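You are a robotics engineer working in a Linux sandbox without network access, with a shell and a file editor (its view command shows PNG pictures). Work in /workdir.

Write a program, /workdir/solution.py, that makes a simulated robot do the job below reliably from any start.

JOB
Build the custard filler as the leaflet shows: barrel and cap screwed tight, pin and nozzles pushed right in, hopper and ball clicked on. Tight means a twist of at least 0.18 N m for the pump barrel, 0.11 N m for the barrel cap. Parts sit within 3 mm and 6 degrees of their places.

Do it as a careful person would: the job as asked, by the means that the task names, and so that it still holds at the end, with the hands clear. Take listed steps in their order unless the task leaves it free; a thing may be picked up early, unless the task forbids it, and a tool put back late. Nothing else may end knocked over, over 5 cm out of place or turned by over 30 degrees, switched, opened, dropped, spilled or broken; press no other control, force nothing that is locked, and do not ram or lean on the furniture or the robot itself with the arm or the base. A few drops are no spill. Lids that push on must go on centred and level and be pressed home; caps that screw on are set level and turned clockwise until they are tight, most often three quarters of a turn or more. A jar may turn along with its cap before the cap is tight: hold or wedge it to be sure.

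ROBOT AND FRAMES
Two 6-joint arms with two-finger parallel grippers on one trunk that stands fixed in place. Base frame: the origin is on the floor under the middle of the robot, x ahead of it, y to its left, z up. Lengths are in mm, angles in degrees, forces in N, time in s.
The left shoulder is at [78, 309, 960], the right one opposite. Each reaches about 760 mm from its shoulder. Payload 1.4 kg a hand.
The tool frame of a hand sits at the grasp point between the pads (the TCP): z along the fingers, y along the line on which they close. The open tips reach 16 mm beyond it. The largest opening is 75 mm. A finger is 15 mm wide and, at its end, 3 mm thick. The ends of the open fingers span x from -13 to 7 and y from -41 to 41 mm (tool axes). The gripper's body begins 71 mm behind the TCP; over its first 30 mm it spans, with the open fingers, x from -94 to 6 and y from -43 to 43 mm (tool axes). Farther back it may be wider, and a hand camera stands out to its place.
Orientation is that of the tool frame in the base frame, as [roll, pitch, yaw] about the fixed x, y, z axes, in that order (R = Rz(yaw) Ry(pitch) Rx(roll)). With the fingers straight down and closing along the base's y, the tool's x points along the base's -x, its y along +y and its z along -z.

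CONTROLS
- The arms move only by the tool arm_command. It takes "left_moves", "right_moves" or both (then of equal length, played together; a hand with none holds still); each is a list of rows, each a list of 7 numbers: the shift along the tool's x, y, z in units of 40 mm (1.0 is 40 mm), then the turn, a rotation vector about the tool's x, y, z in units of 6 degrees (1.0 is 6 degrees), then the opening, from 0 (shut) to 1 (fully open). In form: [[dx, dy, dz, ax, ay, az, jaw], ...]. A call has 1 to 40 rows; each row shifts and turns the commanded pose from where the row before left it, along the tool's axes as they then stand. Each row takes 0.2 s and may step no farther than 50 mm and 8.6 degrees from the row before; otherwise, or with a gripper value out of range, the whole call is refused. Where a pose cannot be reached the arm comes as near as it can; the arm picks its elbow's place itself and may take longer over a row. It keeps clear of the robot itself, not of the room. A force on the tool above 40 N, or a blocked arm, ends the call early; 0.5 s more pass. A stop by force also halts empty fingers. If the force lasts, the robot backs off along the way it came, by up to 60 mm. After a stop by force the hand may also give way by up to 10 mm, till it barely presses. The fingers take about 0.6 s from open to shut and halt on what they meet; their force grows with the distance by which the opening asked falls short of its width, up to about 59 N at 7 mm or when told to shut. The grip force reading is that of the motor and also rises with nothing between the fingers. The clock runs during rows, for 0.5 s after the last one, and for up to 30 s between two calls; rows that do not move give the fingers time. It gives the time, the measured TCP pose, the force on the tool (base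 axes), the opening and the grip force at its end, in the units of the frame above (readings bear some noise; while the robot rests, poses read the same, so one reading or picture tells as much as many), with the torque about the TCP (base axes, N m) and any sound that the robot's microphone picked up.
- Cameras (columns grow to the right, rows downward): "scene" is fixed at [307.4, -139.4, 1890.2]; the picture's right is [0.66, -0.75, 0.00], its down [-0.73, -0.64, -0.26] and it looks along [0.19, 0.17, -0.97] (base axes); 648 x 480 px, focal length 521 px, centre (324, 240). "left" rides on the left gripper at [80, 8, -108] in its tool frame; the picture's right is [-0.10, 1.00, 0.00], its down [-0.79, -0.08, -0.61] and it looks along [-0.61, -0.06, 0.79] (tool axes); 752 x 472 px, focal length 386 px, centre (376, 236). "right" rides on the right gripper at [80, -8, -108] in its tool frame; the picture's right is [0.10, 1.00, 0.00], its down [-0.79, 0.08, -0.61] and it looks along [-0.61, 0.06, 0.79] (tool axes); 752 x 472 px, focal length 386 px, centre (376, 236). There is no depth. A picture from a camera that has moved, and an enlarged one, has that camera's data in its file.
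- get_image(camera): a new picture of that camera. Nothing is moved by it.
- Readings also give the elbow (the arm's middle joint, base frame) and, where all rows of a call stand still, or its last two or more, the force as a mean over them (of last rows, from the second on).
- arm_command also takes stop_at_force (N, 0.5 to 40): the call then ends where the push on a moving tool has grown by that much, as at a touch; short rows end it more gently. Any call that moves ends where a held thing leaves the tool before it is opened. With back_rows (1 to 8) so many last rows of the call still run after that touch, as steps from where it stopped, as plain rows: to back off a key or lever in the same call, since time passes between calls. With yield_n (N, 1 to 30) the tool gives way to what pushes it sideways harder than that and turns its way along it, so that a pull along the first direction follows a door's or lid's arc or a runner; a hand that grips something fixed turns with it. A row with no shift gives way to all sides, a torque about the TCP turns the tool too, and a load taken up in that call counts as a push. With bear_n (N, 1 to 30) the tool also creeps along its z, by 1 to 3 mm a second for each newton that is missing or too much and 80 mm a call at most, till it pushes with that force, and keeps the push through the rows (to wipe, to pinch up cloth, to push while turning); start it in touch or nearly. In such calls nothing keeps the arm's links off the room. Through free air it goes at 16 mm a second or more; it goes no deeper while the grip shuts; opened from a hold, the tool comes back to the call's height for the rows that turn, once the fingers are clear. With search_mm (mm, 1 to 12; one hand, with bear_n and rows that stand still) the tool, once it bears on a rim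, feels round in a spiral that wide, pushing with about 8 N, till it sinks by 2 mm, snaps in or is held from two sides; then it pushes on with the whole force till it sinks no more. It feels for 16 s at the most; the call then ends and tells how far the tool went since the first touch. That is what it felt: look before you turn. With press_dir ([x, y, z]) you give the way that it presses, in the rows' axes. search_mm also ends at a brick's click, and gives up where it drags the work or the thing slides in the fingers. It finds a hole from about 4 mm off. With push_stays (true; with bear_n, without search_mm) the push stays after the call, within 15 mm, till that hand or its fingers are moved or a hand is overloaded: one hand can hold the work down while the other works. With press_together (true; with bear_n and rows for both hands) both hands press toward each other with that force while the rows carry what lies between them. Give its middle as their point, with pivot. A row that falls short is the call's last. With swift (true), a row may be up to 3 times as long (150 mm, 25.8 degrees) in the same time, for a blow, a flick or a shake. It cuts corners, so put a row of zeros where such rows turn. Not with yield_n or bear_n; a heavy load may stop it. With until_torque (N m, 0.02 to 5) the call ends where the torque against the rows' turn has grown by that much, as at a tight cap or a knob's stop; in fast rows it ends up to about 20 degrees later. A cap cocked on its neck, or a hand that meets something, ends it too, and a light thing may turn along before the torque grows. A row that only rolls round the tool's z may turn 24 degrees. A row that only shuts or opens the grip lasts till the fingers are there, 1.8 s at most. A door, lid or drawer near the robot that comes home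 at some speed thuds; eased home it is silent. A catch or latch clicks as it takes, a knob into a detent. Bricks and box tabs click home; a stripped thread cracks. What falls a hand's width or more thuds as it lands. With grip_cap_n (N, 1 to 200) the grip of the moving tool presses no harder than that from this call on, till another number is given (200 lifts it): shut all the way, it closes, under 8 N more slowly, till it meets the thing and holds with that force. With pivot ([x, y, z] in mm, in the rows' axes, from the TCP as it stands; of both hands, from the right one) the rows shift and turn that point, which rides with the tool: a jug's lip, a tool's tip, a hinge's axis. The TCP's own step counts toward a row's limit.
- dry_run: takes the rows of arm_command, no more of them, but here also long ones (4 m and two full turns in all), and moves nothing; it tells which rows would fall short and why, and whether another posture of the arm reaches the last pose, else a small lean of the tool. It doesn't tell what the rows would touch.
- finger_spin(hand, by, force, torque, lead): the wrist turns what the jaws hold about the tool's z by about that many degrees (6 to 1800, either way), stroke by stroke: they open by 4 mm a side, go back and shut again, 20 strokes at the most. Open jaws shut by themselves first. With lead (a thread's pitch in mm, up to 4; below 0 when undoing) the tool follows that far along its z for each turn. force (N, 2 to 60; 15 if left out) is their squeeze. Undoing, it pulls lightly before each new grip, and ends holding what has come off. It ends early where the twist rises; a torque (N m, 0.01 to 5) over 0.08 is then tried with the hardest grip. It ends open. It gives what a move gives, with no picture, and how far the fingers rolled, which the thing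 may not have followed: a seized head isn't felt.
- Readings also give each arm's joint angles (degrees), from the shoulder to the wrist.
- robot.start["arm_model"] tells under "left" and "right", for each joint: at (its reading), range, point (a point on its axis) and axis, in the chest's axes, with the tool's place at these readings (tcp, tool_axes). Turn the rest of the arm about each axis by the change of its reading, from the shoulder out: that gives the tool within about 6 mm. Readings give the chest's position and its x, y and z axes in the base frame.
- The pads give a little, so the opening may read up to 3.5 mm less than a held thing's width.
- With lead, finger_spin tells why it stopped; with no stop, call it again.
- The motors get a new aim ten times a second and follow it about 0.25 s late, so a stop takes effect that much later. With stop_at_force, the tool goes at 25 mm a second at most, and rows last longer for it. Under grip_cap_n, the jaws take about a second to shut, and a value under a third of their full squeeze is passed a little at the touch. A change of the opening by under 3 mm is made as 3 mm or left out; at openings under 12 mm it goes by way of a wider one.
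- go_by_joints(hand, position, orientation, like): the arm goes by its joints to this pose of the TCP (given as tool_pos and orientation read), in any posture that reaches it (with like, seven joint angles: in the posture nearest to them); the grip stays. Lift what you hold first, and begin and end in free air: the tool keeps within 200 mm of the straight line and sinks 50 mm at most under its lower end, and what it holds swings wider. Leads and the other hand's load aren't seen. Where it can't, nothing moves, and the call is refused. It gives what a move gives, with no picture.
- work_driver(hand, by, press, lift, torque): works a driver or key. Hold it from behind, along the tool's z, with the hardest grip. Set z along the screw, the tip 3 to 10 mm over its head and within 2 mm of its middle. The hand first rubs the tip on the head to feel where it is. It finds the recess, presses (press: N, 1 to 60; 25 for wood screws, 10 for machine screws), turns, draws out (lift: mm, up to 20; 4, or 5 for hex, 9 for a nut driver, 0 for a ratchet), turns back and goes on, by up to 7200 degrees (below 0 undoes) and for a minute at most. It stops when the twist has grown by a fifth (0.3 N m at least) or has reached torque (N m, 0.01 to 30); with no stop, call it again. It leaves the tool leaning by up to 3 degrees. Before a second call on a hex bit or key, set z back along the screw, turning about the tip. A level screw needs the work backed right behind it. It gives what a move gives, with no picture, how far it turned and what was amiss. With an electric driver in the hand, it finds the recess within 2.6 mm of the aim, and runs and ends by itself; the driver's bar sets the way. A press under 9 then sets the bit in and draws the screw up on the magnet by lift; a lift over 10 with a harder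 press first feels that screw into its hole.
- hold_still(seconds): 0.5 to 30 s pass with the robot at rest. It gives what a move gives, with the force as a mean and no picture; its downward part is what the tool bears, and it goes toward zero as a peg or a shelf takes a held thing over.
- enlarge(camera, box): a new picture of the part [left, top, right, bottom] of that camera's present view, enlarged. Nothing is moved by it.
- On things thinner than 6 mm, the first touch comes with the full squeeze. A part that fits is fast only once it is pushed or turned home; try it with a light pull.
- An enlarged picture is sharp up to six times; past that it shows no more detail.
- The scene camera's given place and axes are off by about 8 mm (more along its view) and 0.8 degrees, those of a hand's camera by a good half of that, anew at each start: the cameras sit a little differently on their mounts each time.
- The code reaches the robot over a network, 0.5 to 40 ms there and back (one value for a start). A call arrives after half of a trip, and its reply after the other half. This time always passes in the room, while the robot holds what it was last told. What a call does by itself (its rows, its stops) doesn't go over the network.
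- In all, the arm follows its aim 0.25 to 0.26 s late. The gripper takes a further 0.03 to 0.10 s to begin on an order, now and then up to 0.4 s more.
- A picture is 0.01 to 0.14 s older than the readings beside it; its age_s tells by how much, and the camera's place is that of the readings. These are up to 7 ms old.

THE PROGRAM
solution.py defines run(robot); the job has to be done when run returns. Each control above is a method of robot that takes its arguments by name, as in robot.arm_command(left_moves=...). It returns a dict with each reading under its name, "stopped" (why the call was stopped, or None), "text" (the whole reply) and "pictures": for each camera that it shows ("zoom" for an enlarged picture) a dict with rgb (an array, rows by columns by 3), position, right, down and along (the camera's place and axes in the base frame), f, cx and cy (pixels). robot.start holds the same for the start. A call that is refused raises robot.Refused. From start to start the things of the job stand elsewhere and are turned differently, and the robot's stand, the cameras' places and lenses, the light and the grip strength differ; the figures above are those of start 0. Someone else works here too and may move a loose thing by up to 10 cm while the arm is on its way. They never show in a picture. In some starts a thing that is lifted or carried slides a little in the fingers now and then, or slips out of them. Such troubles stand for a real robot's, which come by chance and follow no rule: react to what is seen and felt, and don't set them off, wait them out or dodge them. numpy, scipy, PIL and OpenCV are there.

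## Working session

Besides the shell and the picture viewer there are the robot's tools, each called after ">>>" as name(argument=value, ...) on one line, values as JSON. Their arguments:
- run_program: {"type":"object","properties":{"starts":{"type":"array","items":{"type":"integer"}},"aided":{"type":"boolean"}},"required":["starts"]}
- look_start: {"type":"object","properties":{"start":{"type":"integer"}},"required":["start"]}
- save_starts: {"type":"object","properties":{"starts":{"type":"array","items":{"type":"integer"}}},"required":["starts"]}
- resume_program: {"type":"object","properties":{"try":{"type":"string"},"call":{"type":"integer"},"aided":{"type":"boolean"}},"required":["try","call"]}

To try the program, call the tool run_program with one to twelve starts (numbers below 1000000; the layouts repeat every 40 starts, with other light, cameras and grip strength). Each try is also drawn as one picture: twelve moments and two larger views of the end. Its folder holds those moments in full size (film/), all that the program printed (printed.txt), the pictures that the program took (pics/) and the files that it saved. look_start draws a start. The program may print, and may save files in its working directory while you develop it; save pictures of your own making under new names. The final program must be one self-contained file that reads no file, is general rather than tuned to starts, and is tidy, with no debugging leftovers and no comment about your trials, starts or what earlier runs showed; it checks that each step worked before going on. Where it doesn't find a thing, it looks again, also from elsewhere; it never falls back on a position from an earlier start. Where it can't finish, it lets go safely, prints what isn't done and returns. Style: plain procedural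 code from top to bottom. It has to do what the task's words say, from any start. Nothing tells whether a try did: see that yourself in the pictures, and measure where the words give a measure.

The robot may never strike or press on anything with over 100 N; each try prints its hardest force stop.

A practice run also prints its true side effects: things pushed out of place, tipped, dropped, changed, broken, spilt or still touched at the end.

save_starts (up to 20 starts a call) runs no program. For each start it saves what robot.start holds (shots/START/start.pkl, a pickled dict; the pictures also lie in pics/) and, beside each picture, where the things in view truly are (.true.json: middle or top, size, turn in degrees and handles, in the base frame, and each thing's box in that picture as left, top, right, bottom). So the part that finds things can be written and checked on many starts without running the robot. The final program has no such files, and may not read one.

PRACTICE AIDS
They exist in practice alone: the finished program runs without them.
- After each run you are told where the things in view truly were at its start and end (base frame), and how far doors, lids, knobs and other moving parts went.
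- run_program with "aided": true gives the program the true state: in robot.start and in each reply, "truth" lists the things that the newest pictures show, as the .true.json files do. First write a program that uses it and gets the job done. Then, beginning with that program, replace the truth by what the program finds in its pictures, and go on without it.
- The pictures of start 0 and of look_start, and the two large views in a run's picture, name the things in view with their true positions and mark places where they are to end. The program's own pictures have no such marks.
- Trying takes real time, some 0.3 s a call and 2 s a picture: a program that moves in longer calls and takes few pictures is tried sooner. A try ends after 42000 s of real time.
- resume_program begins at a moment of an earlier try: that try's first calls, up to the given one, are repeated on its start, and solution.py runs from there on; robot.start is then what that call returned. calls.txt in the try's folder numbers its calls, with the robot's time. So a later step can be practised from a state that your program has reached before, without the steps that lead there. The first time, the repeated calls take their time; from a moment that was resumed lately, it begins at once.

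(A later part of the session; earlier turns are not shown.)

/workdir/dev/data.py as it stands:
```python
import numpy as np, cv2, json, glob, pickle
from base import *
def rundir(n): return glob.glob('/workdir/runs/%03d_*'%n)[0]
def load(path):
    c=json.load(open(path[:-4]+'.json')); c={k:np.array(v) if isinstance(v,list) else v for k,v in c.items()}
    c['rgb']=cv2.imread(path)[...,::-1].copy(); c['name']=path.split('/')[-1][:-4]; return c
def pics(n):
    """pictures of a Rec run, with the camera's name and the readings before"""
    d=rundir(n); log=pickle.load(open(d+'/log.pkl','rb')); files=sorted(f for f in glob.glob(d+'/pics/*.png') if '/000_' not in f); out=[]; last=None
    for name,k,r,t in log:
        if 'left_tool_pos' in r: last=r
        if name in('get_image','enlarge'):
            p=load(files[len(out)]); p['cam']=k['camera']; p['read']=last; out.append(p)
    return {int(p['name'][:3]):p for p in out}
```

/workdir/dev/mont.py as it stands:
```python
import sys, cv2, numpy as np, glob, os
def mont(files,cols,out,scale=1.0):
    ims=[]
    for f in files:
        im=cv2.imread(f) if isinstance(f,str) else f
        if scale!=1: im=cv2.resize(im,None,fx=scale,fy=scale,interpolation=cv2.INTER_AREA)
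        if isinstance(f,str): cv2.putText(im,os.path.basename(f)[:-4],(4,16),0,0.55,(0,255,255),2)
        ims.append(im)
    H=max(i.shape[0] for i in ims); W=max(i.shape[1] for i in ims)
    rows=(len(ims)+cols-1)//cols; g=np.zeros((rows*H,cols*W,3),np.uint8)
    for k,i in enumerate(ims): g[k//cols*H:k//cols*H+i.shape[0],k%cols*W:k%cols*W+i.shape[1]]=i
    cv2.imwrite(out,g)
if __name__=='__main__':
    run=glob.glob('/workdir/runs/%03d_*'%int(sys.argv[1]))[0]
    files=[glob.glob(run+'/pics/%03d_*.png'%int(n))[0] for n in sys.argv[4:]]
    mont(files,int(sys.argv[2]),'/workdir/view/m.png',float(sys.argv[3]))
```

```bash
cd /workdir; ls -la . dev runs; cat dev/base.py
```

```text
.:
total 40
drwxr-xr-x  8 agent agent 4096 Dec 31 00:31 .
drwxr-xr-x 22 root  root  4096 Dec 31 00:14 ..
drwxr-xr-x  3 agent agent 4096 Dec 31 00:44 dev
drwxr-xr-x  2 agent agent 4096 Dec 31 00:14 pics
drwxr-xr-x  7 agent agent 4096 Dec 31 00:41 runs
drwxr-xr-x 22 agent agent 4096 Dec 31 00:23 shots
-rw-r--r--  1 agent agent 1420 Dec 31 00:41 solution.py
drwxr-xr-x  3 agent agent 4096 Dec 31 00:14 start0
drwxr-xr-x  2 agent agent 4096 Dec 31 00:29 view

dev:
total 116
drwxr-xr-x 3 agent agent 4096 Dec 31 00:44 .
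drwxr-xr-x 8 agent agent 4096 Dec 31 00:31 ..
drwxr-xr-x 2 agent agent 4096 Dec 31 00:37 __pycache__
-rw-r--r-- 1 agent agent 8516 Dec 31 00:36 all3.pkl
-rw-r--r-- 1 agent agent 4416 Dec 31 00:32 ba.py
-rw-r--r-- 1 agent agent 4837 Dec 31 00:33 ba2.py
-rw-r--r-- 1 agent agent  717 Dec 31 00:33 ba3.py
-rw-r--r-- 1 agent agent 3236 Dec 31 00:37 base.py
-rw-r--r-- 1 agent agent 2228 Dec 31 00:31 body0.pkl
-rw-r--r-- 1 agent agent 1897 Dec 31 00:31 body0.py
-rw-r--r-- 1 agent agent 3037 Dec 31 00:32 body1.pkl
-rw-r--r-- 1 agent agent 4374 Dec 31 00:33 cams2.pkl
-rw-r--r-- 1 agent agent  832 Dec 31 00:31 data.py
-rw-r--r-- 1 agent agent  982 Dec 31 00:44 fine.py
-rw-r--r-- 1 agent agent 3125 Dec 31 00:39 fing.py
-rw-r--r-- 1 agent agent 9603 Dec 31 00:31 geo.py
-rw-r--r-- 1 agent agent 1699 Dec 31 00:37 kerr.py
-rw-r--r-- 1 agent agent  973 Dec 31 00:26 kin0.py
-rw-r--r-- 1 agent agent 1533 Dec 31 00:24 leaf.py
-rw-r--r-- 1 agent agent  909 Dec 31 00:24 m1.py
-rw-r--r-- 1 agent agent  870 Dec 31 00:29 mont.py
-rw-r--r-- 1 agent agent  409 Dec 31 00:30 montf.py

runs:
total 28
drwxr-xr-x 7 agent agent 4096 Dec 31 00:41 .
drwxr-xr-x 8 agent agent 4096 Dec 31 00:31 ..
drwxr-xr-x 4 agent agent 4096 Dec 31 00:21 001_start0
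drwxr-xr-x 4 agent agent 4096 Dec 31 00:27 003_start0
drwxr-xr-x 4 agent agent 4096 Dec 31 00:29 004_start0
drwxr-xr-x 4 agent agent 4096 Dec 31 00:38 005_start0
drwxr-xr-x 4 agent agent 4096 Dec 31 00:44 006_start0
import numpy as np, cv2, pickle, time
from scipy.spatial.transform import Rotation as Ro
SIDE={'left':1,'right':-1}
def rot(v): return Ro.from_rotvec(v).as_matrix()
def rotz(a): return rot([0,0,np.radians(a)])
def roty(a): return rot([0,np.radians(a),0])
def rotx(a): return rot([np.radians(a),0,0])
def vec(R): return Ro.from_matrix(R).as_rotvec()
def pose(R,p):
    T=np.eye(4); T[:3,:3]=R; T[:3,3]=p; return T
def inv(T): return pose(T[:3,:3].T,-T[:3,:3].T@T[:3,3])
def ap(T,P): return np.asarray(P,float)@T[:3,:3].T+T[:3,3]
DOWN=np.diag([-1.,1,-1])
def aim(az,tilt,roll=0): return rotz(az)@roty(-tilt)@DOWN@rotz(roll)
LO=np.array([-148,-88,2,-88,2,-118.]); HI=np.array([173,118,175,88,178,118.])
FORE=np.hypot(245,60); BEND=np.degrees(np.arctan2(60,245))
def ik(hand,T):
    s=SIDE[hand]; R=T[:3,:3]
    w=T[:3,3]-166.3*R[:,2]-44*R[:,0]-[60,300*s,960]
    a=np.arctan2(w[1],w[0]); r=np.array([np.cos(a),np.sin(a),0]); l=np.array([-r[1],r[0],0])
    z=R[:,2]; th=np.arctan2(z@r,z[2])%(2*np.pi); yaw=np.arcsin(np.clip(z@l,-1,1))
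    u=w@r-20-74*np.sin(th); v=w[2]-74*np.cos(th); D=np.hypot(u,v)
    c=(D*D-264**2-FORE**2)/(2*264*FORE)
    if abs(c)>1: return None
    e=np.arccos(c); q2=np.arctan2(u,v)-np.arctan2(FORE*np.sin(e),264+FORE*np.cos(e))
    n=-np.cos(th)*r+np.sin(th)*np.array([0,0,1.])
    roll=np.arctan2(n@R[:,1],-n@R[:,0])
    q2,e,th,yaw,a,roll=np.degrees([q2,e,th,yaw,a,roll])
    return np.array([-s*a,q2,e+BEND,th-q2-e-BEND,90+s*yaw,-s*roll])
def tool(r,h): return pose(Ro.from_euler('xyz',r[h+'_orientation'],degrees=True).as_matrix(),r[h+'_tool_pos'])
def campose(p): return pose(np.array([p['right'],p['down'],p['along']]).T,p['position'])
def rows_to(A,B,jaw,step=35,turn=6):
    n=max(1,int(np.ceil(max(np.linalg.norm(B[:3,3]-A[:3,3])/step,np.degrees(np.linalg.norm(vec(A[:3,:3].T@B[:3,:3])))/turn))))
    w=vec(A[:3,:3].T@B[:3,:3])/n; d=(B[:3,3]-A[:3,3])/n; R=A[:3,:3]; rows=[]
    for i in range(n):
        rows.append([*(R.T@d/40).tolist(),*(np.degrees(w)/6).tolist(),jaw]); R=R@rot(w)
    return rows
class Rec:
    def __init__(s,robot): s.r=robot; s.log=[]; s.start=robot.start; s.Refused=robot.Refused; s.last=robot.start
    def __getattr__(s,name):
        def f(**k):
            t=time.time(); r=getattr(s.r,name)(**k)
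            q={a:b for a,b in r.items() if a!='pictures'}
            q['pictures']={c:{a:b for a,b in p.items() if a!='rgb'} for c,p in r.get('pictures',{}).items()}
            s.log.append((name,k,q,time.time()-t))
            if 'left_tool_pos' in r: s.last=r
            return r
        return f
    def save(s): pickle.dump(s.log,open('log.pkl','wb'))
if __name__=='__main__':
    for s in (0,4,19):
        st=pickle.load(open(f'shots/{s}/start.pkl','rb'))
        for h in SIDE: print(ik(h,tool(st,h)).round(1),st[h+'_joint angles'])
def chain(hand,q):
    """frames after each joint, and the tool"""
    s=SIDE[hand]; F=[]; T=pose(rotz(-s*q[0]),[60,300*s,960]); F.append(T)
    T=T@pose(roty(q[1]),[20,0,0]); F.append(T)
    T=T@pose(roty(q[2]-90),[0,0,264]); F.append(T)
    T=T@pose(roty(q[3]),[245,0,60]); F.append(T)
    T=T@pose(rotz(s*(q[4]-90)),[74,0,0]); F.append(T)
    T=T@pose(rotx(-s*q[5]),[0,0,0]); F.append(T)
    return F,T@pose(roty(90),[166.3,0,-44])
```

```bash
cd /workdir; cat dev/geo.py; cat dev/body0.py; cat dev/ba2.py; cat dev/fing.py
```

```text
import numpy as np, cv2
from scipy.spatial import ConvexHull
from base import *

def hull(points, edges=True):
    """A convex solid with flat faces."""
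    V=np.array(points,float); H=ConvexHull(V); E=[]
    for i,tri in enumerate(H.simplices):
        for k,j in enumerate(H.neighbors[i]):
            if j>i and H.equations[i,:3]@H.equations[j,:3]<0.97: E.append(np.delete(tri,k))
    planes=H.equations[np.unique(H.equations.round(5),axis=0,return_index=True)[1]]
    return dict(points=V,planes=planes,lines=V[np.array(sorted(sorted(e) for e in E))] if edges else np.zeros((0,2,3)))
def box(x0,x1,y0,y1,z0,z1,edges=True):
    return hull([[x,y,z] for x in (x0,x1) for y in (y0,y1) for z in (z0,z1)],edges)
def lathe(profile,at=(0,0,0),axis=np.eye(3),solid=True):
    """A turned solid from (radius, height) corners; a third entry marks a corner that shows no edge."""
    return dict(profile=np.array([(*p,0)[:3] for p in profile],float),frame=pose(axis,at),solid=solid)

def outline(shape,eye,step,counts=None):
    """Points along the edges of a shape as seen from eye, and the edges' directions."""
    P,D,N=[],[],[]
    def count(length):
        N.append(counts[len(N)] if counts else max(1,int(length/step))); return (np.arange(N[-1])+0.5)/N[-1]
    def line(a,b):
        t=count(np.linalg.norm(b-a)); P.append(a+t[:,None]*(b-a)); D.append(np.tile((b-a)/np.linalg.norm(b-a),(len(t),1)))
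    for s in shape:
        if 'lines' in s:
            for a,b in s['lines']: line(a,b)
            continue
        F=s['frame']; e=ap(inv(F),eye); rho=max(np.hypot(e[0],e[1]),1e-6); az=np.arctan2(e[1],e[0])
        for r,z,smooth in s['profile']:
            if r>0 and not smooth:
                a=2*np.pi*count(2*np.pi*r); c,n=np.cos(a),np.sin(a)
                P.append(ap(F,np.c_[r*c,r*n,z+0*a])); D.append(np.c_[-n,c,0*a]@F[:3,:3].T)
        for (r0,z0,_),(r1,z1,_) in zip(s['profile'][:-1],s['profile'][1:]):
            if z1-z0>0.3 and min(r0,r1)>=0:
                c=(r0+(r1-r0)/(z1-z0)*(e[2]-z0))/rho
                if abs(c)<1:
                    for a in (az+np.arccos(c),az-np.arccos(c)):
                        line(ap(F,[r0*np.cos(a),r0*np.sin(a),z0]),ap(F,[r1*np.cos(a),r1*np.sin(a),z1]))
    return np.vstack(P),np.vstack(D),N

def hidden(shape,P,eye,slack=0.25):
    """Which of the points the shape hides from eye; it is shrunk by slack, so that its own edges count as seen."""
    out=np.zeros(len(P),bool); V=eye-P; L=np.linalg.norm(V,axis=1)
    with np.errstate(divide='ignore',invalid='ignore'):
        for s in shape:
            if 'planes' in s:
                A=s['planes']; d=P@A[:,:3].T+A[:,3]+slack; v=V@A[:,:3].T; t=-d/v
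                out|=np.where(v<0,t,0).max(1).clip(0)<np.where(v>=0,t,1).min(1).clip(None,1)
            elif s['solid']:
                F=inv(s['frame']); p=ap(F,P); v=V@F[:3,:3].T; near=(slack*6 if slack>0 else 0)/L
                for (r0,z0,_),(r1,z1,_) in zip(s['profile'][:-1],s['profile'][1:]):
                    if abs(z1-z0)<1e-6:
                        t=(z0-p[:,2])/v[:,2]; r=np.hypot(p[:,0]+t*v[:,0],p[:,1]+t*v[:,1])
                        out|=(t>near)&(t<1)&(r>min(r0,r1)-1e-9)&(r<max(r0,r1)-slack)
                        continue
                    k=(r1-r0)/(z1-z0); r=r0+k*(p[:,2]-z0)-slack*np.sign(z1-z0)*np.hypot(1,k)
                    a=v[:,0]**2+v[:,1]**2-(k*v[:,2])**2; b=p[:,0]*v[:,0]+p[:,1]*v[:,1]-r*k*v[:,2]; c=p[:,0]**2+p[:,1]**2-r*r
                    root=np.sqrt(b*b-a*c)
                    for t in ((-b-root)/a,(-b+root)/a):
                        z=p[:,2]+t*v[:,2]; out|=(t>near)&(t<1)&(z>min(z0,z1))&(z<max(z0,z1))
    return out

def project(pic,Q): return Q[...,:2]/np.maximum(Q[...,2:],1e-3)*pic['f']+[pic['cx']-0.5,pic['cy']-0.5]

def visible(pic,shape,T,others=(),spacing=5,counts=None):
    """Edge points of a shape at pose T (camera frame) that the picture shows: points and directions in its own frame."""
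    eye=inv(T)[:3,3]; P,D,N=outline(shape,eye,spacing*max(np.linalg.norm(eye),60)/pic['f'])
    Q=ap(T,P); u=project(pic,Q); h,w=pic['rgb'].shape[:2]
    ok=(Q[:,2]>20)&(u[:,0]>3)&(u[:,0]<w-4)&(u[:,1]>3)&(u[:,1]<h-4)
    ok[ok]=~hidden(shape,P[ok],eye)
    for other,O,slack in others:
        ok[ok]=~hidden(other,ap(inv(O),Q[ok]),inv(O)[:3,3],slack)
    return (P[ok],D[ok]) if counts is None else (P[ok],D[ok],ok,N)

def normals(pic,T,P,D):
    Q=ap(T,P); u=project(pic,Q); t=project(pic,Q+0.1*D@T[:3,:3].T)-u
    t/=np.linalg.norm(t,axis=1)[:,None]+1e-9
    return Q,u,np.c_[-t[:,1],t[:,0]]

def gradients(pic):
    if 'gx' not in pic:
        im=cv2.GaussianBlur(np.sqrt(pic['rgb'].astype('f4')+20)*24,(0,0),0.9)
        pic['gx']=cv2.Sobel(im,cv2.CV_32F,1,0,scale=1/8); pic['gy']=cv2.Sobel(im,cv2.CV_32F,0,1,scale=1/8)
        pic['grain']=max(1.0,2.5*np.median(np.linalg.norm(pic['gx'][::4,::4],axis=2)))
    return pic['gx'],pic['gy']

def edge_maps(pic,blur):
    """How much each pixel looks like an edge, for eight directions."""
    if 'maps' not in pic:
        gx,gy=gradients(pic); xx,xy,yy=(cv2.GaussianBlur(np.einsum('ijk,ijk->ij',a,b),(0,0),0.7) for a,b in ((gx,gx),(gx,gy),(gy,gy)))
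        g=[np.sqrt(np.maximum(0,np.float32(np.cos(a)**2)*xx+np.float32(np.sin(2*a))*xy+np.float32(np.sin(a)**2)*yy)) for a in np.arange(8)*np.pi/8]
        pic['maps']={0:[np.maximum(0,g[k]-1.5*g[(k+4)%8])/(g[k]+np.float32(2*pic['grain'])) for k in range(8)]}
    if blur not in pic['maps']:
        pic['maps'][blur]=np.stack([cv2.GaussianBlur(m,(0,0),blur)-cv2.blur(m,(int(8*blur+9)|1,)*2) for m in pic['maps'][0]])
    return pic['maps'][blur]

def edge_offsets(pic,u,n,reach):
    """Offsets along n and strengths of the edges that lie near the pixels u."""
    gx,gy=gradients(pic); s=np.arange(-reach-1,reach+2,dtype='f4'); along=0; across=0
    for side in (-1.5,0,1.5):
        x=(u[:,:1]+s*n[:,:1]+side*n[:,1:]).astype('f4'); y=(u[:,1:]+s*n[:,1:]-side*n[:,:1]).astype('f4')
        a,b=cv2.remap(gx,x,y,cv2.INTER_CUBIC),cv2.remap(gy,x,y,cv2.INTER_CUBIC)
        across=across+(a*n[:,:1,None]+b*n[:,1:,None])/3; along=along+(a*n[:,1:,None]-b*n[:,:1,None])/3
    g=np.linalg.norm(across,axis=2); h=np.linalg.norm(along,axis=2)[:,1:-1]
    l,m,r=g[:,:-2],g[:,1:-1],g[:,2:]; peak=(m>l)&(m>=r)
    offset=s[1:-1]+np.where(peak,0.5*(l-r)/np.minimum(l-2*m+r,-1e-6),0)
    return offset,peak*np.maximum(0,m-1.5*h)**2/(m*m+(1.5*pic['grain'])**2)*np.sqrt(m/(m.max(1)[:,None]+1e-6))

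def twist(v): return pose(rot(np.radians(v[3:6])),v[:3])

def match(pic,u,n,sigma):
    offset,strength=edge_offsets(pic,u,n,int(3*sigma+1.5))
    w=strength*np.exp(-0.5*(offset/sigma)**2); total=w.sum(1)
    return (w*offset).sum(1)/(total+1e-9),total/(total+0.15)

def fit(views,spread,search=True,sigmas=(2.5,1.5,1.0,1.0),x=None):
    """Finds the parameters (prior: zero +- spread) that lay the shapes' edges on those of the pictures.
    A view is (picture, shape, pose in the camera's frame as a function of the parameters, things that may hide it)."""
    S=np.diag(spread) if np.ndim(spread)==1 else spread; k=S.shape[1]; x=np.zeros(k) if x is None else np.linalg.lstsq(S,x,rcond=None)[0]
    def linear(x,spacing):
        out=[]
        for pic,shape,at,others in views:
            T=at(S@x); P,D=visible(pic,shape,T,others(S@x),spacing)
            if len(P):
                Q,u,n=normals(pic,T,P,D)
                J=np.stack([(project(pic,ap(at(S@(x+0.01*e)),P))-u)/0.01 for e in np.eye(k)],2)
                out.append((pic,u,n,J))
        return out
    if search:
        rng=np.random.default_rng(0); lin=linear(x,7)
        if not lin: return S@x,0.0,S@S.T
        size=max(np.sqrt((J**2).sum((1,2)).mean()) for _,_,_,J in lin); total=sum(len(u) for _,u,_,_ in lin)
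        lin=[(p,u[i],n[i],J[i]) for p,u,n,J in lin for i in [rng.random(len(u))<350/total]]
        def score(X,blur):
            value=0
            for pic,u,n,J in lin:
                M=edge_maps(pic,blur); way=np.round(np.arctan2(n[:,1],n[:,0])*8/np.pi).astype(int)%8
                v=np.rint(u[:,:,None]+J@(X-x).T).astype(int)
                value=value+M[way[:,None],v[:,1].clip(0,M.shape[1]-1),v[:,0].clip(0,M.shape[2]-1)].sum(0)
            return value*blur/min(total,350)-0.0015*(X**2).sum(1)
        X=x+rng.normal(size=(int(np.clip(150*size,600,4000)),k))*1.3
        G=sum(np.einsum('iak,ial->kl',J,J) for _,_,_,J in lin)/max(1,sum(len(u) for _,u,_,_ in lin))
        for blur in [b for b in (6,3,3,1.5,1.5,1.5) if b<=max(1.5,size/2.5)]:
            best=X[np.argsort(-score(X,blur))[:30]]
            L=np.linalg.cholesky(np.linalg.inv(G*k/blur**2+np.eye(k)*3))
            X=np.vstack([best,np.repeat(best,25,0)+rng.normal(size=(750,k))@L.T])
        x=X[np.argmax(score(X,1.5))]
    H=np.eye(k); quality=0.0
    for sigma in sigmas:
        H=np.eye(k); g=-x.copy(); W=[]
        for pic,u,n,J in linear(x,5):
            d,w=match(pic,u,n,sigma); A=np.einsum('ia,iak->ik',n,J); W.append(w)
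            H+=A.T@(A*w[:,None])*0.6; g+=A.T@(w*d)*0.6
        if not W: break
        x=x+np.linalg.solve(H,g); quality=float(np.concatenate(W).mean())
    return S@x,quality,S@np.linalg.inv(H)@S.T

def draw(pic,items,scale=1,im=None):
    im=cv2.resize(np.ascontiguousarray(pic['rgb'][...,::-1]),None,fx=scale,fy=scale,interpolation=cv2.INTER_CUBIC) if im is None else im
    for shape,T,others in items:
        P,D=visible(pic,shape,T,others,5)
        if not len(P): continue
        Q,u,n=normals(pic,T,P,D); d,w=match(pic,u,n,1.0)
        for p,ww in zip((u+0.5)*scale-0.5,w): cv2.circle(im,(int(p[0]*16),int(p[1]*16)),14,(0,255,0) if ww>0.5 else (0,0,255),-1,cv2.LINE_AA,4)
    return im
from geo import *
from data import *
from mont import mont
ALONG_Y=rotx(90)   # lathe axis -> -Y
D0=dict(px0=-120,px1=125,py0=-130,py1=40,pz=8,bx0=-105,bx1=105,by0=-32,by1=32,bz=58,lx=-80,rx=70,bR=17.5,br=12.5,bh=18,
 qx0=-12,qx1=12,qy0=-15,qy1=15,qz=184,top=206,fy=9,pinz=195,pinr=5,n1=35,n2=85,nz=38,nR=12,nr=9,nl=24,wx=-15,wz=172)
def body(d):
    g=type('o',(),d)
    boss=lambda x:lathe([(g.bR,0),(g.bR,g.bh),(g.br,g.bh),(g.br,6,1),(0,6)],(x,0,g.bz))
    port=lambda x:lathe([(g.nR,0),(g.nR,g.nl),(g.nr,g.nl),(g.nr,0,1),(0,0)],(x,g.by0,g.nz),ALONG_Y)
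    return [box(g.px0,g.px1,g.py0,g.py1,0,g.pz),box(g.bx0,g.bx1,g.by0,g.by1,g.pz,g.bz),boss(g.lx),boss(g.rx),port(g.n1),port(g.n2),
      box(g.qx0,g.qx1,g.qy0,g.qy1,g.bz,g.qz),box(g.qx0,g.qx1,g.qy0,-g.fy,g.qz,g.top),box(g.qx0,g.qx1,g.fy,g.qy1,g.qz,g.top),box(g.wx,g.qx0,g.qy0,g.qy1,g.wz,g.top),
      lathe([(g.pinr,0)],(0,g.qy0,g.pinz),ALONG_Y)]
def finger(side,gap):
    return hull([[x,side*(gap/2+y),z] for x,y,z in [(9,-1,18),(-15,-1,18),(9,5,18),(-15,5,18),(9,-1,-72),(-95,-1,-72),(9,40,-72),(-95,40,-72)]])
def hand(gap): return [finger(1,gap),finger(-1,gap),box(-95,8,-60,60,-120,-66)]
if __name__=='__main__':
    P=pics(4); B=pose(rotz(-91),[510,40,752])@pose(np.eye(3),[-2.5,45,0]); ims=[]; res={}
    for i in (3,4,21,24,27,31,34,37,41,71,75,78,81):
        p=P[i]; C=campose(p); t=time.time()
        oth=[] if p['cam']=='scene' else [(hand(75),inv(C)@tool(p['read'],p['cam']),0)]
        M=pose(np.eye(3),[0,0,200 if p['cam']!='scene' else 1050])
        at=lambda x:inv(C@M@twist(x)@inv(M))@B
        x,q,cov=fit([(p,body(D0),at,lambda x:oth)],[10,10,8,2,2,2] if oth else [12,12,10,.5,.5,.5])
        print(i,x.round(1),round(q,2),round(time.time()-t,2)); res[i]=at(x)
        ims.append(draw(p,[(body(D0),at(x),oth)]))
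    pickle.dump(res,open('/workdir/dev/body0.pkl','wb'))
    mont(ims[:12],3,'/workdir/view/m.png',0.85)
from ba import *
import ba
D=dict(px0=-119.5,px1=124.5,py0=-129.5,py1=39.5,pz=9.5,bx0=-109.5,bx1=104.3,by0=-31.4,by1=31.4,bz=59.4,lx=-80,rx=70,bR=17,bR2=16,br=12,bh=20.6,cy=0,
 qx0=-12,qx1=12,qy0=-16,qy1=16,qz=185,top=206,fy=8.8,pinz=193.3,pinr=5,pinx=0,n1=35,n2=85,nz=42,nR=11.5,nr=8.7,nl=25,wx=-15,wz=170,
 tx=60,ty=-93,ta=53.5,tb=31.5,tl=40,tm=29,tw=1.3,th=4.5,
 boardx0=-440,boardx1=445,boardy0=-185,boardy1=120,boardz=12,
 ringR=24,ringr=18,ringz0=7,ringz1=15, coneR=10,coneh=7,coner=6,coneH=25, barR=22,barr=18.5,barH=75, pisR=17,pish=12,pisr=5.5,pisH=73,
 capR=27.5,capr=6.5,capH=18, colR=13,colr=7,colH=14, hanL=69.5,hanw=8,hanz0=8,hanz1=24,hanpx=60,hanpr=4,hanH=40,hanhx=-60.5,hanhr=5,hanhz=16,
 pinR=9,pinh=16,pins=4.5,pinL=58,pint=6,pintr=2,pinZ=20, nozR=7.8,nozl=22,nozH=10,nozh=40,nozc=44,nozcr=6,nozr=3,nozL=84,nozZ=20,
 ballR=17,ballz=15, trayx=50,trayy=28,trayH=18,trayw=2.5, hopR=22,hoph=30,hopS=52,hops=90,hopH=110,hopr=49.5, lidR=54,lidz0=6,lidz1=9,lidk0=9,lidk1=11,lidkz=14,lidkh=28,lidH=30,lidkt=9,
 sprR=16,sprH=30)
XY=dict(cone1=(-247.5,-85),cone2=(-187.5,-85),ring1=(-407.5,-85),ring2=(-322.5,-85),spring=(192.5,50),piston=(-217.5,5),collar=(262.5,50),handle=(373,135),pin=(347.5,-47),tray=(222.5,135),noz1=(202.5,-50),noz2=(272.5,-50),lid=(-237.5,115),barrel=(-397.5,5),cap=(-307.5,5),hopper=(-387.5,115),ball=(332.5,50))
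for k,v in XY.items(): D[k+'_x']=v[0]+2.5; D[k+'_y']=v[1]-45
def make(d):
    g=type('o',(),d); at=lambda k,z=0:pose(np.eye(3),[d[k+'_x'],d[k+'_y'],z])
    b=ba.body(d); b[2:4]=[lathe([(g.bR,0),(g.bR,g.bh-3,1),(g.bR2,g.bh),(g.br,g.bh),(g.br,6,1),(0,6)],(x,g.cy,g.bz)) for x in (g.lx,g.rx)]
    o={'body':(b,np.eye(4)),'board':([box(g.boardx0,g.boardx1,g.boardy0,g.boardy1,-g.boardz,0)],np.eye(4))}
    tube=lambda R,r,z0,z1,solid=True:[lathe([(r,z0),(R,z0),(R,z1),(r,z1),(r,z0,1)],solid=solid)]
    for k in('ring1','ring2'): o[k]=(tube(g.ringR,g.ringr,g.ringz0,g.ringz1),at(k))
    for k in('cone1','cone2'): o[k]=([lathe([(0,0),(g.coneR,0),(g.coneR,g.coneh),(g.coner,g.coneh),(g.coner,g.coneH),(0,g.coneH)])],at(k))
    o['barrel']=(tube(g.barR,g.barr,0,g.barH),at('barrel'))
    o['spring']=([lathe([(0,0),(g.sprR,0),(g.sprR,g.sprH),(0,g.sprH)])],at('spring'))
    o['piston']=([lathe([(0,0),(g.pisR,0),(g.pisR,g.pish),(g.pisr,g.pish),(g.pisr,g.pisH),(0,g.pisH)])],at('piston'))
    o['cap']=(tube(g.capR,g.capr,0,g.capH),at('cap')); o['collar']=(tube(g.colR,g.colr,0,g.colH),at('collar'))
    o['handle']=([box(-g.hanL,g.hanL,-g.hanw,g.hanw,g.hanz0,g.hanz1),lathe([(g.hanpr,g.hanz1),(g.hanpr,g.hanH),(0,g.hanH)],(g.hanpx,0,0)),lathe([(g.hanhr,0)],(g.hanhx,-g.hanw,g.hanhz),ALONG_Y)],at('handle'))
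    o['pin']=([lathe([(0,0),(g.pintr,0),(g.pins,g.pint,1),(g.pins,g.pinL-g.pinh),(g.pinR,g.pinL-g.pinh),(g.pinR,g.pinL),(0,g.pinL)],(0,29,g.pinZ),ALONG_Y)],at('pin'))
    for k in('noz1','noz2'): o[k]=([lathe([(0,0),(g.nozR,0),(g.nozR,g.nozl),(g.nozH,g.nozl),(g.nozH,g.nozh),(g.nozcr,g.nozc),(g.nozr,g.nozc),(g.nozr,g.nozL-5,1),(1.5,g.nozL),(0,g.nozL)],(0,42,g.nozZ),ALONG_Y)],at(k))
    a=np.radians(np.arange(-60,91,15)); o['ball']=([lathe([(g.ballR*np.cos(t)+1e-6,g.ballz+g.ballR*np.sin(t),1) for t in a])],at('ball'))
    o['tray']=([box(-g.trayx,g.trayx,-g.trayy,g.trayy,0,g.trayH)],at('tray'))
    o['hopper']=([lathe([(0,0),(g.hopR,0),(g.hopR,g.hoph,1),(g.hopS,g.hops,1),(g.hopS,g.hopH),(g.hopr,g.hopH),(0,g.hopH)])],at('hopper'))
    o['lid']=([lathe([(0,g.lidz0),(g.lidR,g.lidz0),(g.lidR,g.lidz1),(g.lidk0,g.lidkz),(g.lidk1,g.lidkh),(g.lidkt,g.lidH),(0,g.lidH)])],at('lid'))
    return o
def moved(shape,T):
    out=[]
    for s in shape:
        if 'planes' in s:
            n=s['planes'][:,:3]@T[:3,:3].T; out.append(dict(points=ap(T,s['points']),planes=np.c_[n,s['planes'][:,3]-n@T[:3,3]],lines=ap(T,s['lines'])))
        else: out.append({**s,'frame':T@s['frame']})
    return out
def allshape(o): return sum((moved(*v) for v in o.values()),[])
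if __name__=='__main__':
    P=pics(4); d1,cams=pickle.load(open('body1.pkl','rb')); views=[]; S=allshape(make(D))
    B=pose(rotz(-91.4),[510,40,752])@pose(np.eye(3),[-2.5,45,0])
    for i in range(2,18): views.append((P[i],'scene',[]))
    ims=[]
    for i in sorted(P):
        p=P[i]
        if 20<i<107 and 'zoom' not in p['name']:
            C=campose(p); oth=[(hand(75),inv(C)@tool(p['read'],p['cam']),0)]
            if i not in cams:
                ref=27 if p['cam']=='right' else 78; base=cams[ref]@inv(B)@campose(P[ref])@inv(C)@B
                M=pose(np.eye(3),[0,0,200]); at=lambda x:M@twist(x)@inv(M)@base
                x,q,_=fit([(p,S,at,lambda x:oth)],[6,6,6,1,1,1]); cams[i]=at(x); print(i,x,round(q,2))
                ims.append(draw(p,[(S,cams[i],oth)])[::-1,::-1])
            views+=[(p,i,oth),(P[i+1],i,oth)]
    pickle.dump(cams,open('cams2.pkl','wb'))
    mont(ims[:15],3,'/workdir/view/m.png',0.8)
from geo import *
from data import *
from mont import mont
np.set_printoptions(precision=2,suppress=True,linewidth=200)
# outer edge (camera side) and the pad's slanting edge; y from the pad's plane
V0=np.array([[7,2.2,16],[7,7.5,-4],[7,24,-42],[7,24,-52], [-3,0,16],[-15,0,4],[-30,0,-11],[-46,0,-26],[7,0,16.]])
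E=[(0,1),(1,2),(4,5),(5,6),(6,7),(0,8),(8,4)]
def shape(V,gap,which=None):
    L=[]
    for s in (1,-1):
        W=(V+[0,gap/2,0])*[1,s,1]
        L+=[[W[a],W[b]] for k,(a,b) in enumerate(E) if gap>40 or k<2]
    return [dict(planes=np.array([[0,0,1,1e4]]),lines=np.array(L))]
def nominal(h):
    s=SIDE[h]; p=np.array([80,8*s,-108.]); z=-p/np.linalg.norm(p); x=np.array([-0.0975*s,0.995,0]); x-=z*(x@z); 
    z=np.array([-0.6085,-0.0596*s,0.7913]); z/=np.linalg.norm(z); x=np.cross([0,0,1.],z); x*=np.sign(x[1])/np.linalg.norm(x)
    return pose(np.array([x,np.cross(z,x),z]).T,p)
if __name__=='__main__':
    views=[]; cams={}; P=pics(5); Ms={h:[] for h in SIDE}
    for i in (24,25,28,29,31,32,34,35,37,38,41,42,44,45,47,48):
        p=P[i]; views.append((p,(0,p['cam']),p['read'][p['cam']+'_finger_gap']))
    for s in range(20):
        st=pickle.load(open(f'../shots/{s}/start.pkl','rb'))
        for h in SIDE:
            Ms[h].append(inv(tool(st,h))@campose(st['pictures'][h]))
            if s: views.append((st['pictures'][h],(s,h),st[h+'_finger_gap']))
    for h in SIDE: print(np.mean(Ms[h],0).round(4).tolist(),np.std(Ms[h],0)[:3,3]); print(nominal(h).round(4).tolist())
    ims=[]
    for p,k,g in views:
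        if k not in cams:
            M=inv(nominal(k[1])); x,q,_=fit([(p,shape(V0,g),lambda x:twist(x)@M,lambda x:[])],[3,3,3,.4,.4,.4]); cams[k]=twist(x)@M
    V=V0.copy(); ck=list(cams); nv=V.size; n=nv+6*len(ck)
    for sg in (4,4,3,3,2,2,1.5,1,1,1):
        H=np.zeros((n,n)); g_=np.zeros(n); ws=[]
        for p,k,gap in views:
            C=cams[k]; Pp,D,ok,N=visible(p,shape(V,gap),C,[],4,counts=True); Q,u,nn=normals(p,C,Pp,D); d,w=match(p,u,nn,sg); ws.append(w)
            A=np.zeros((len(u),n)); o=nv+6*ck.index(k)
            for j in range(6): A[:,o+j]=((project(p,ap(twist(np.eye(6)[j]*0.01),Q))-u)*nn).sum(1)/0.01
            for j in range(nv): A[:,j]=((project(p,ap(C,outline(shape(V+0.01*np.eye(nv)[j].reshape(V.shape),gap),None,1,N)[0][ok]))-u)*nn).sum(1)/0.01
            H+=A.T@(A*w[:,None]); g_+=A.T@(w*d)
        sv=np.full(V.shape,2.0); sv[4:,1]=0.1; sv[:,2]=1; sv[8,1]=0.1
        H[:nv,:nv]+=np.diag(1/sv.ravel()**2); g_[:nv]+=((V0-V)/sv**2).ravel(); X=[]
        for j,k in enumerate(ck):
            Ee=cams[k]@nominal(k[1]); e=np.r_[Ee[:3,3],np.degrees(vec(Ee[:3,:3]))]; s=np.array([2.5,2.5,2.5,.3,.3,.3]); o=nv+6*j; X.append(e)
            H[o:o+6,o:o+6]+=np.diag(1/s**2); g_[o:o+6]-=e/s**2
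        x=np.linalg.solve(H,g_); V+=x[:nv].reshape(V.shape)
        for j,k in enumerate(ck): cams[k]=twist(x[nv+6*j:nv+6*j+6])@cams[k]
    print(np.concatenate(ws).mean(),V.round(2).tolist()); X=np.array(X); print(X[:2],X.mean(0),X.std(0))
    mont([draw(p,[(shape(V,g),cams[k],[])])[::-1,::-1] for p,k,g in [views[i] for i in (0,1,8,9,11,15)]],3,'../view/m.png',0.85)
```

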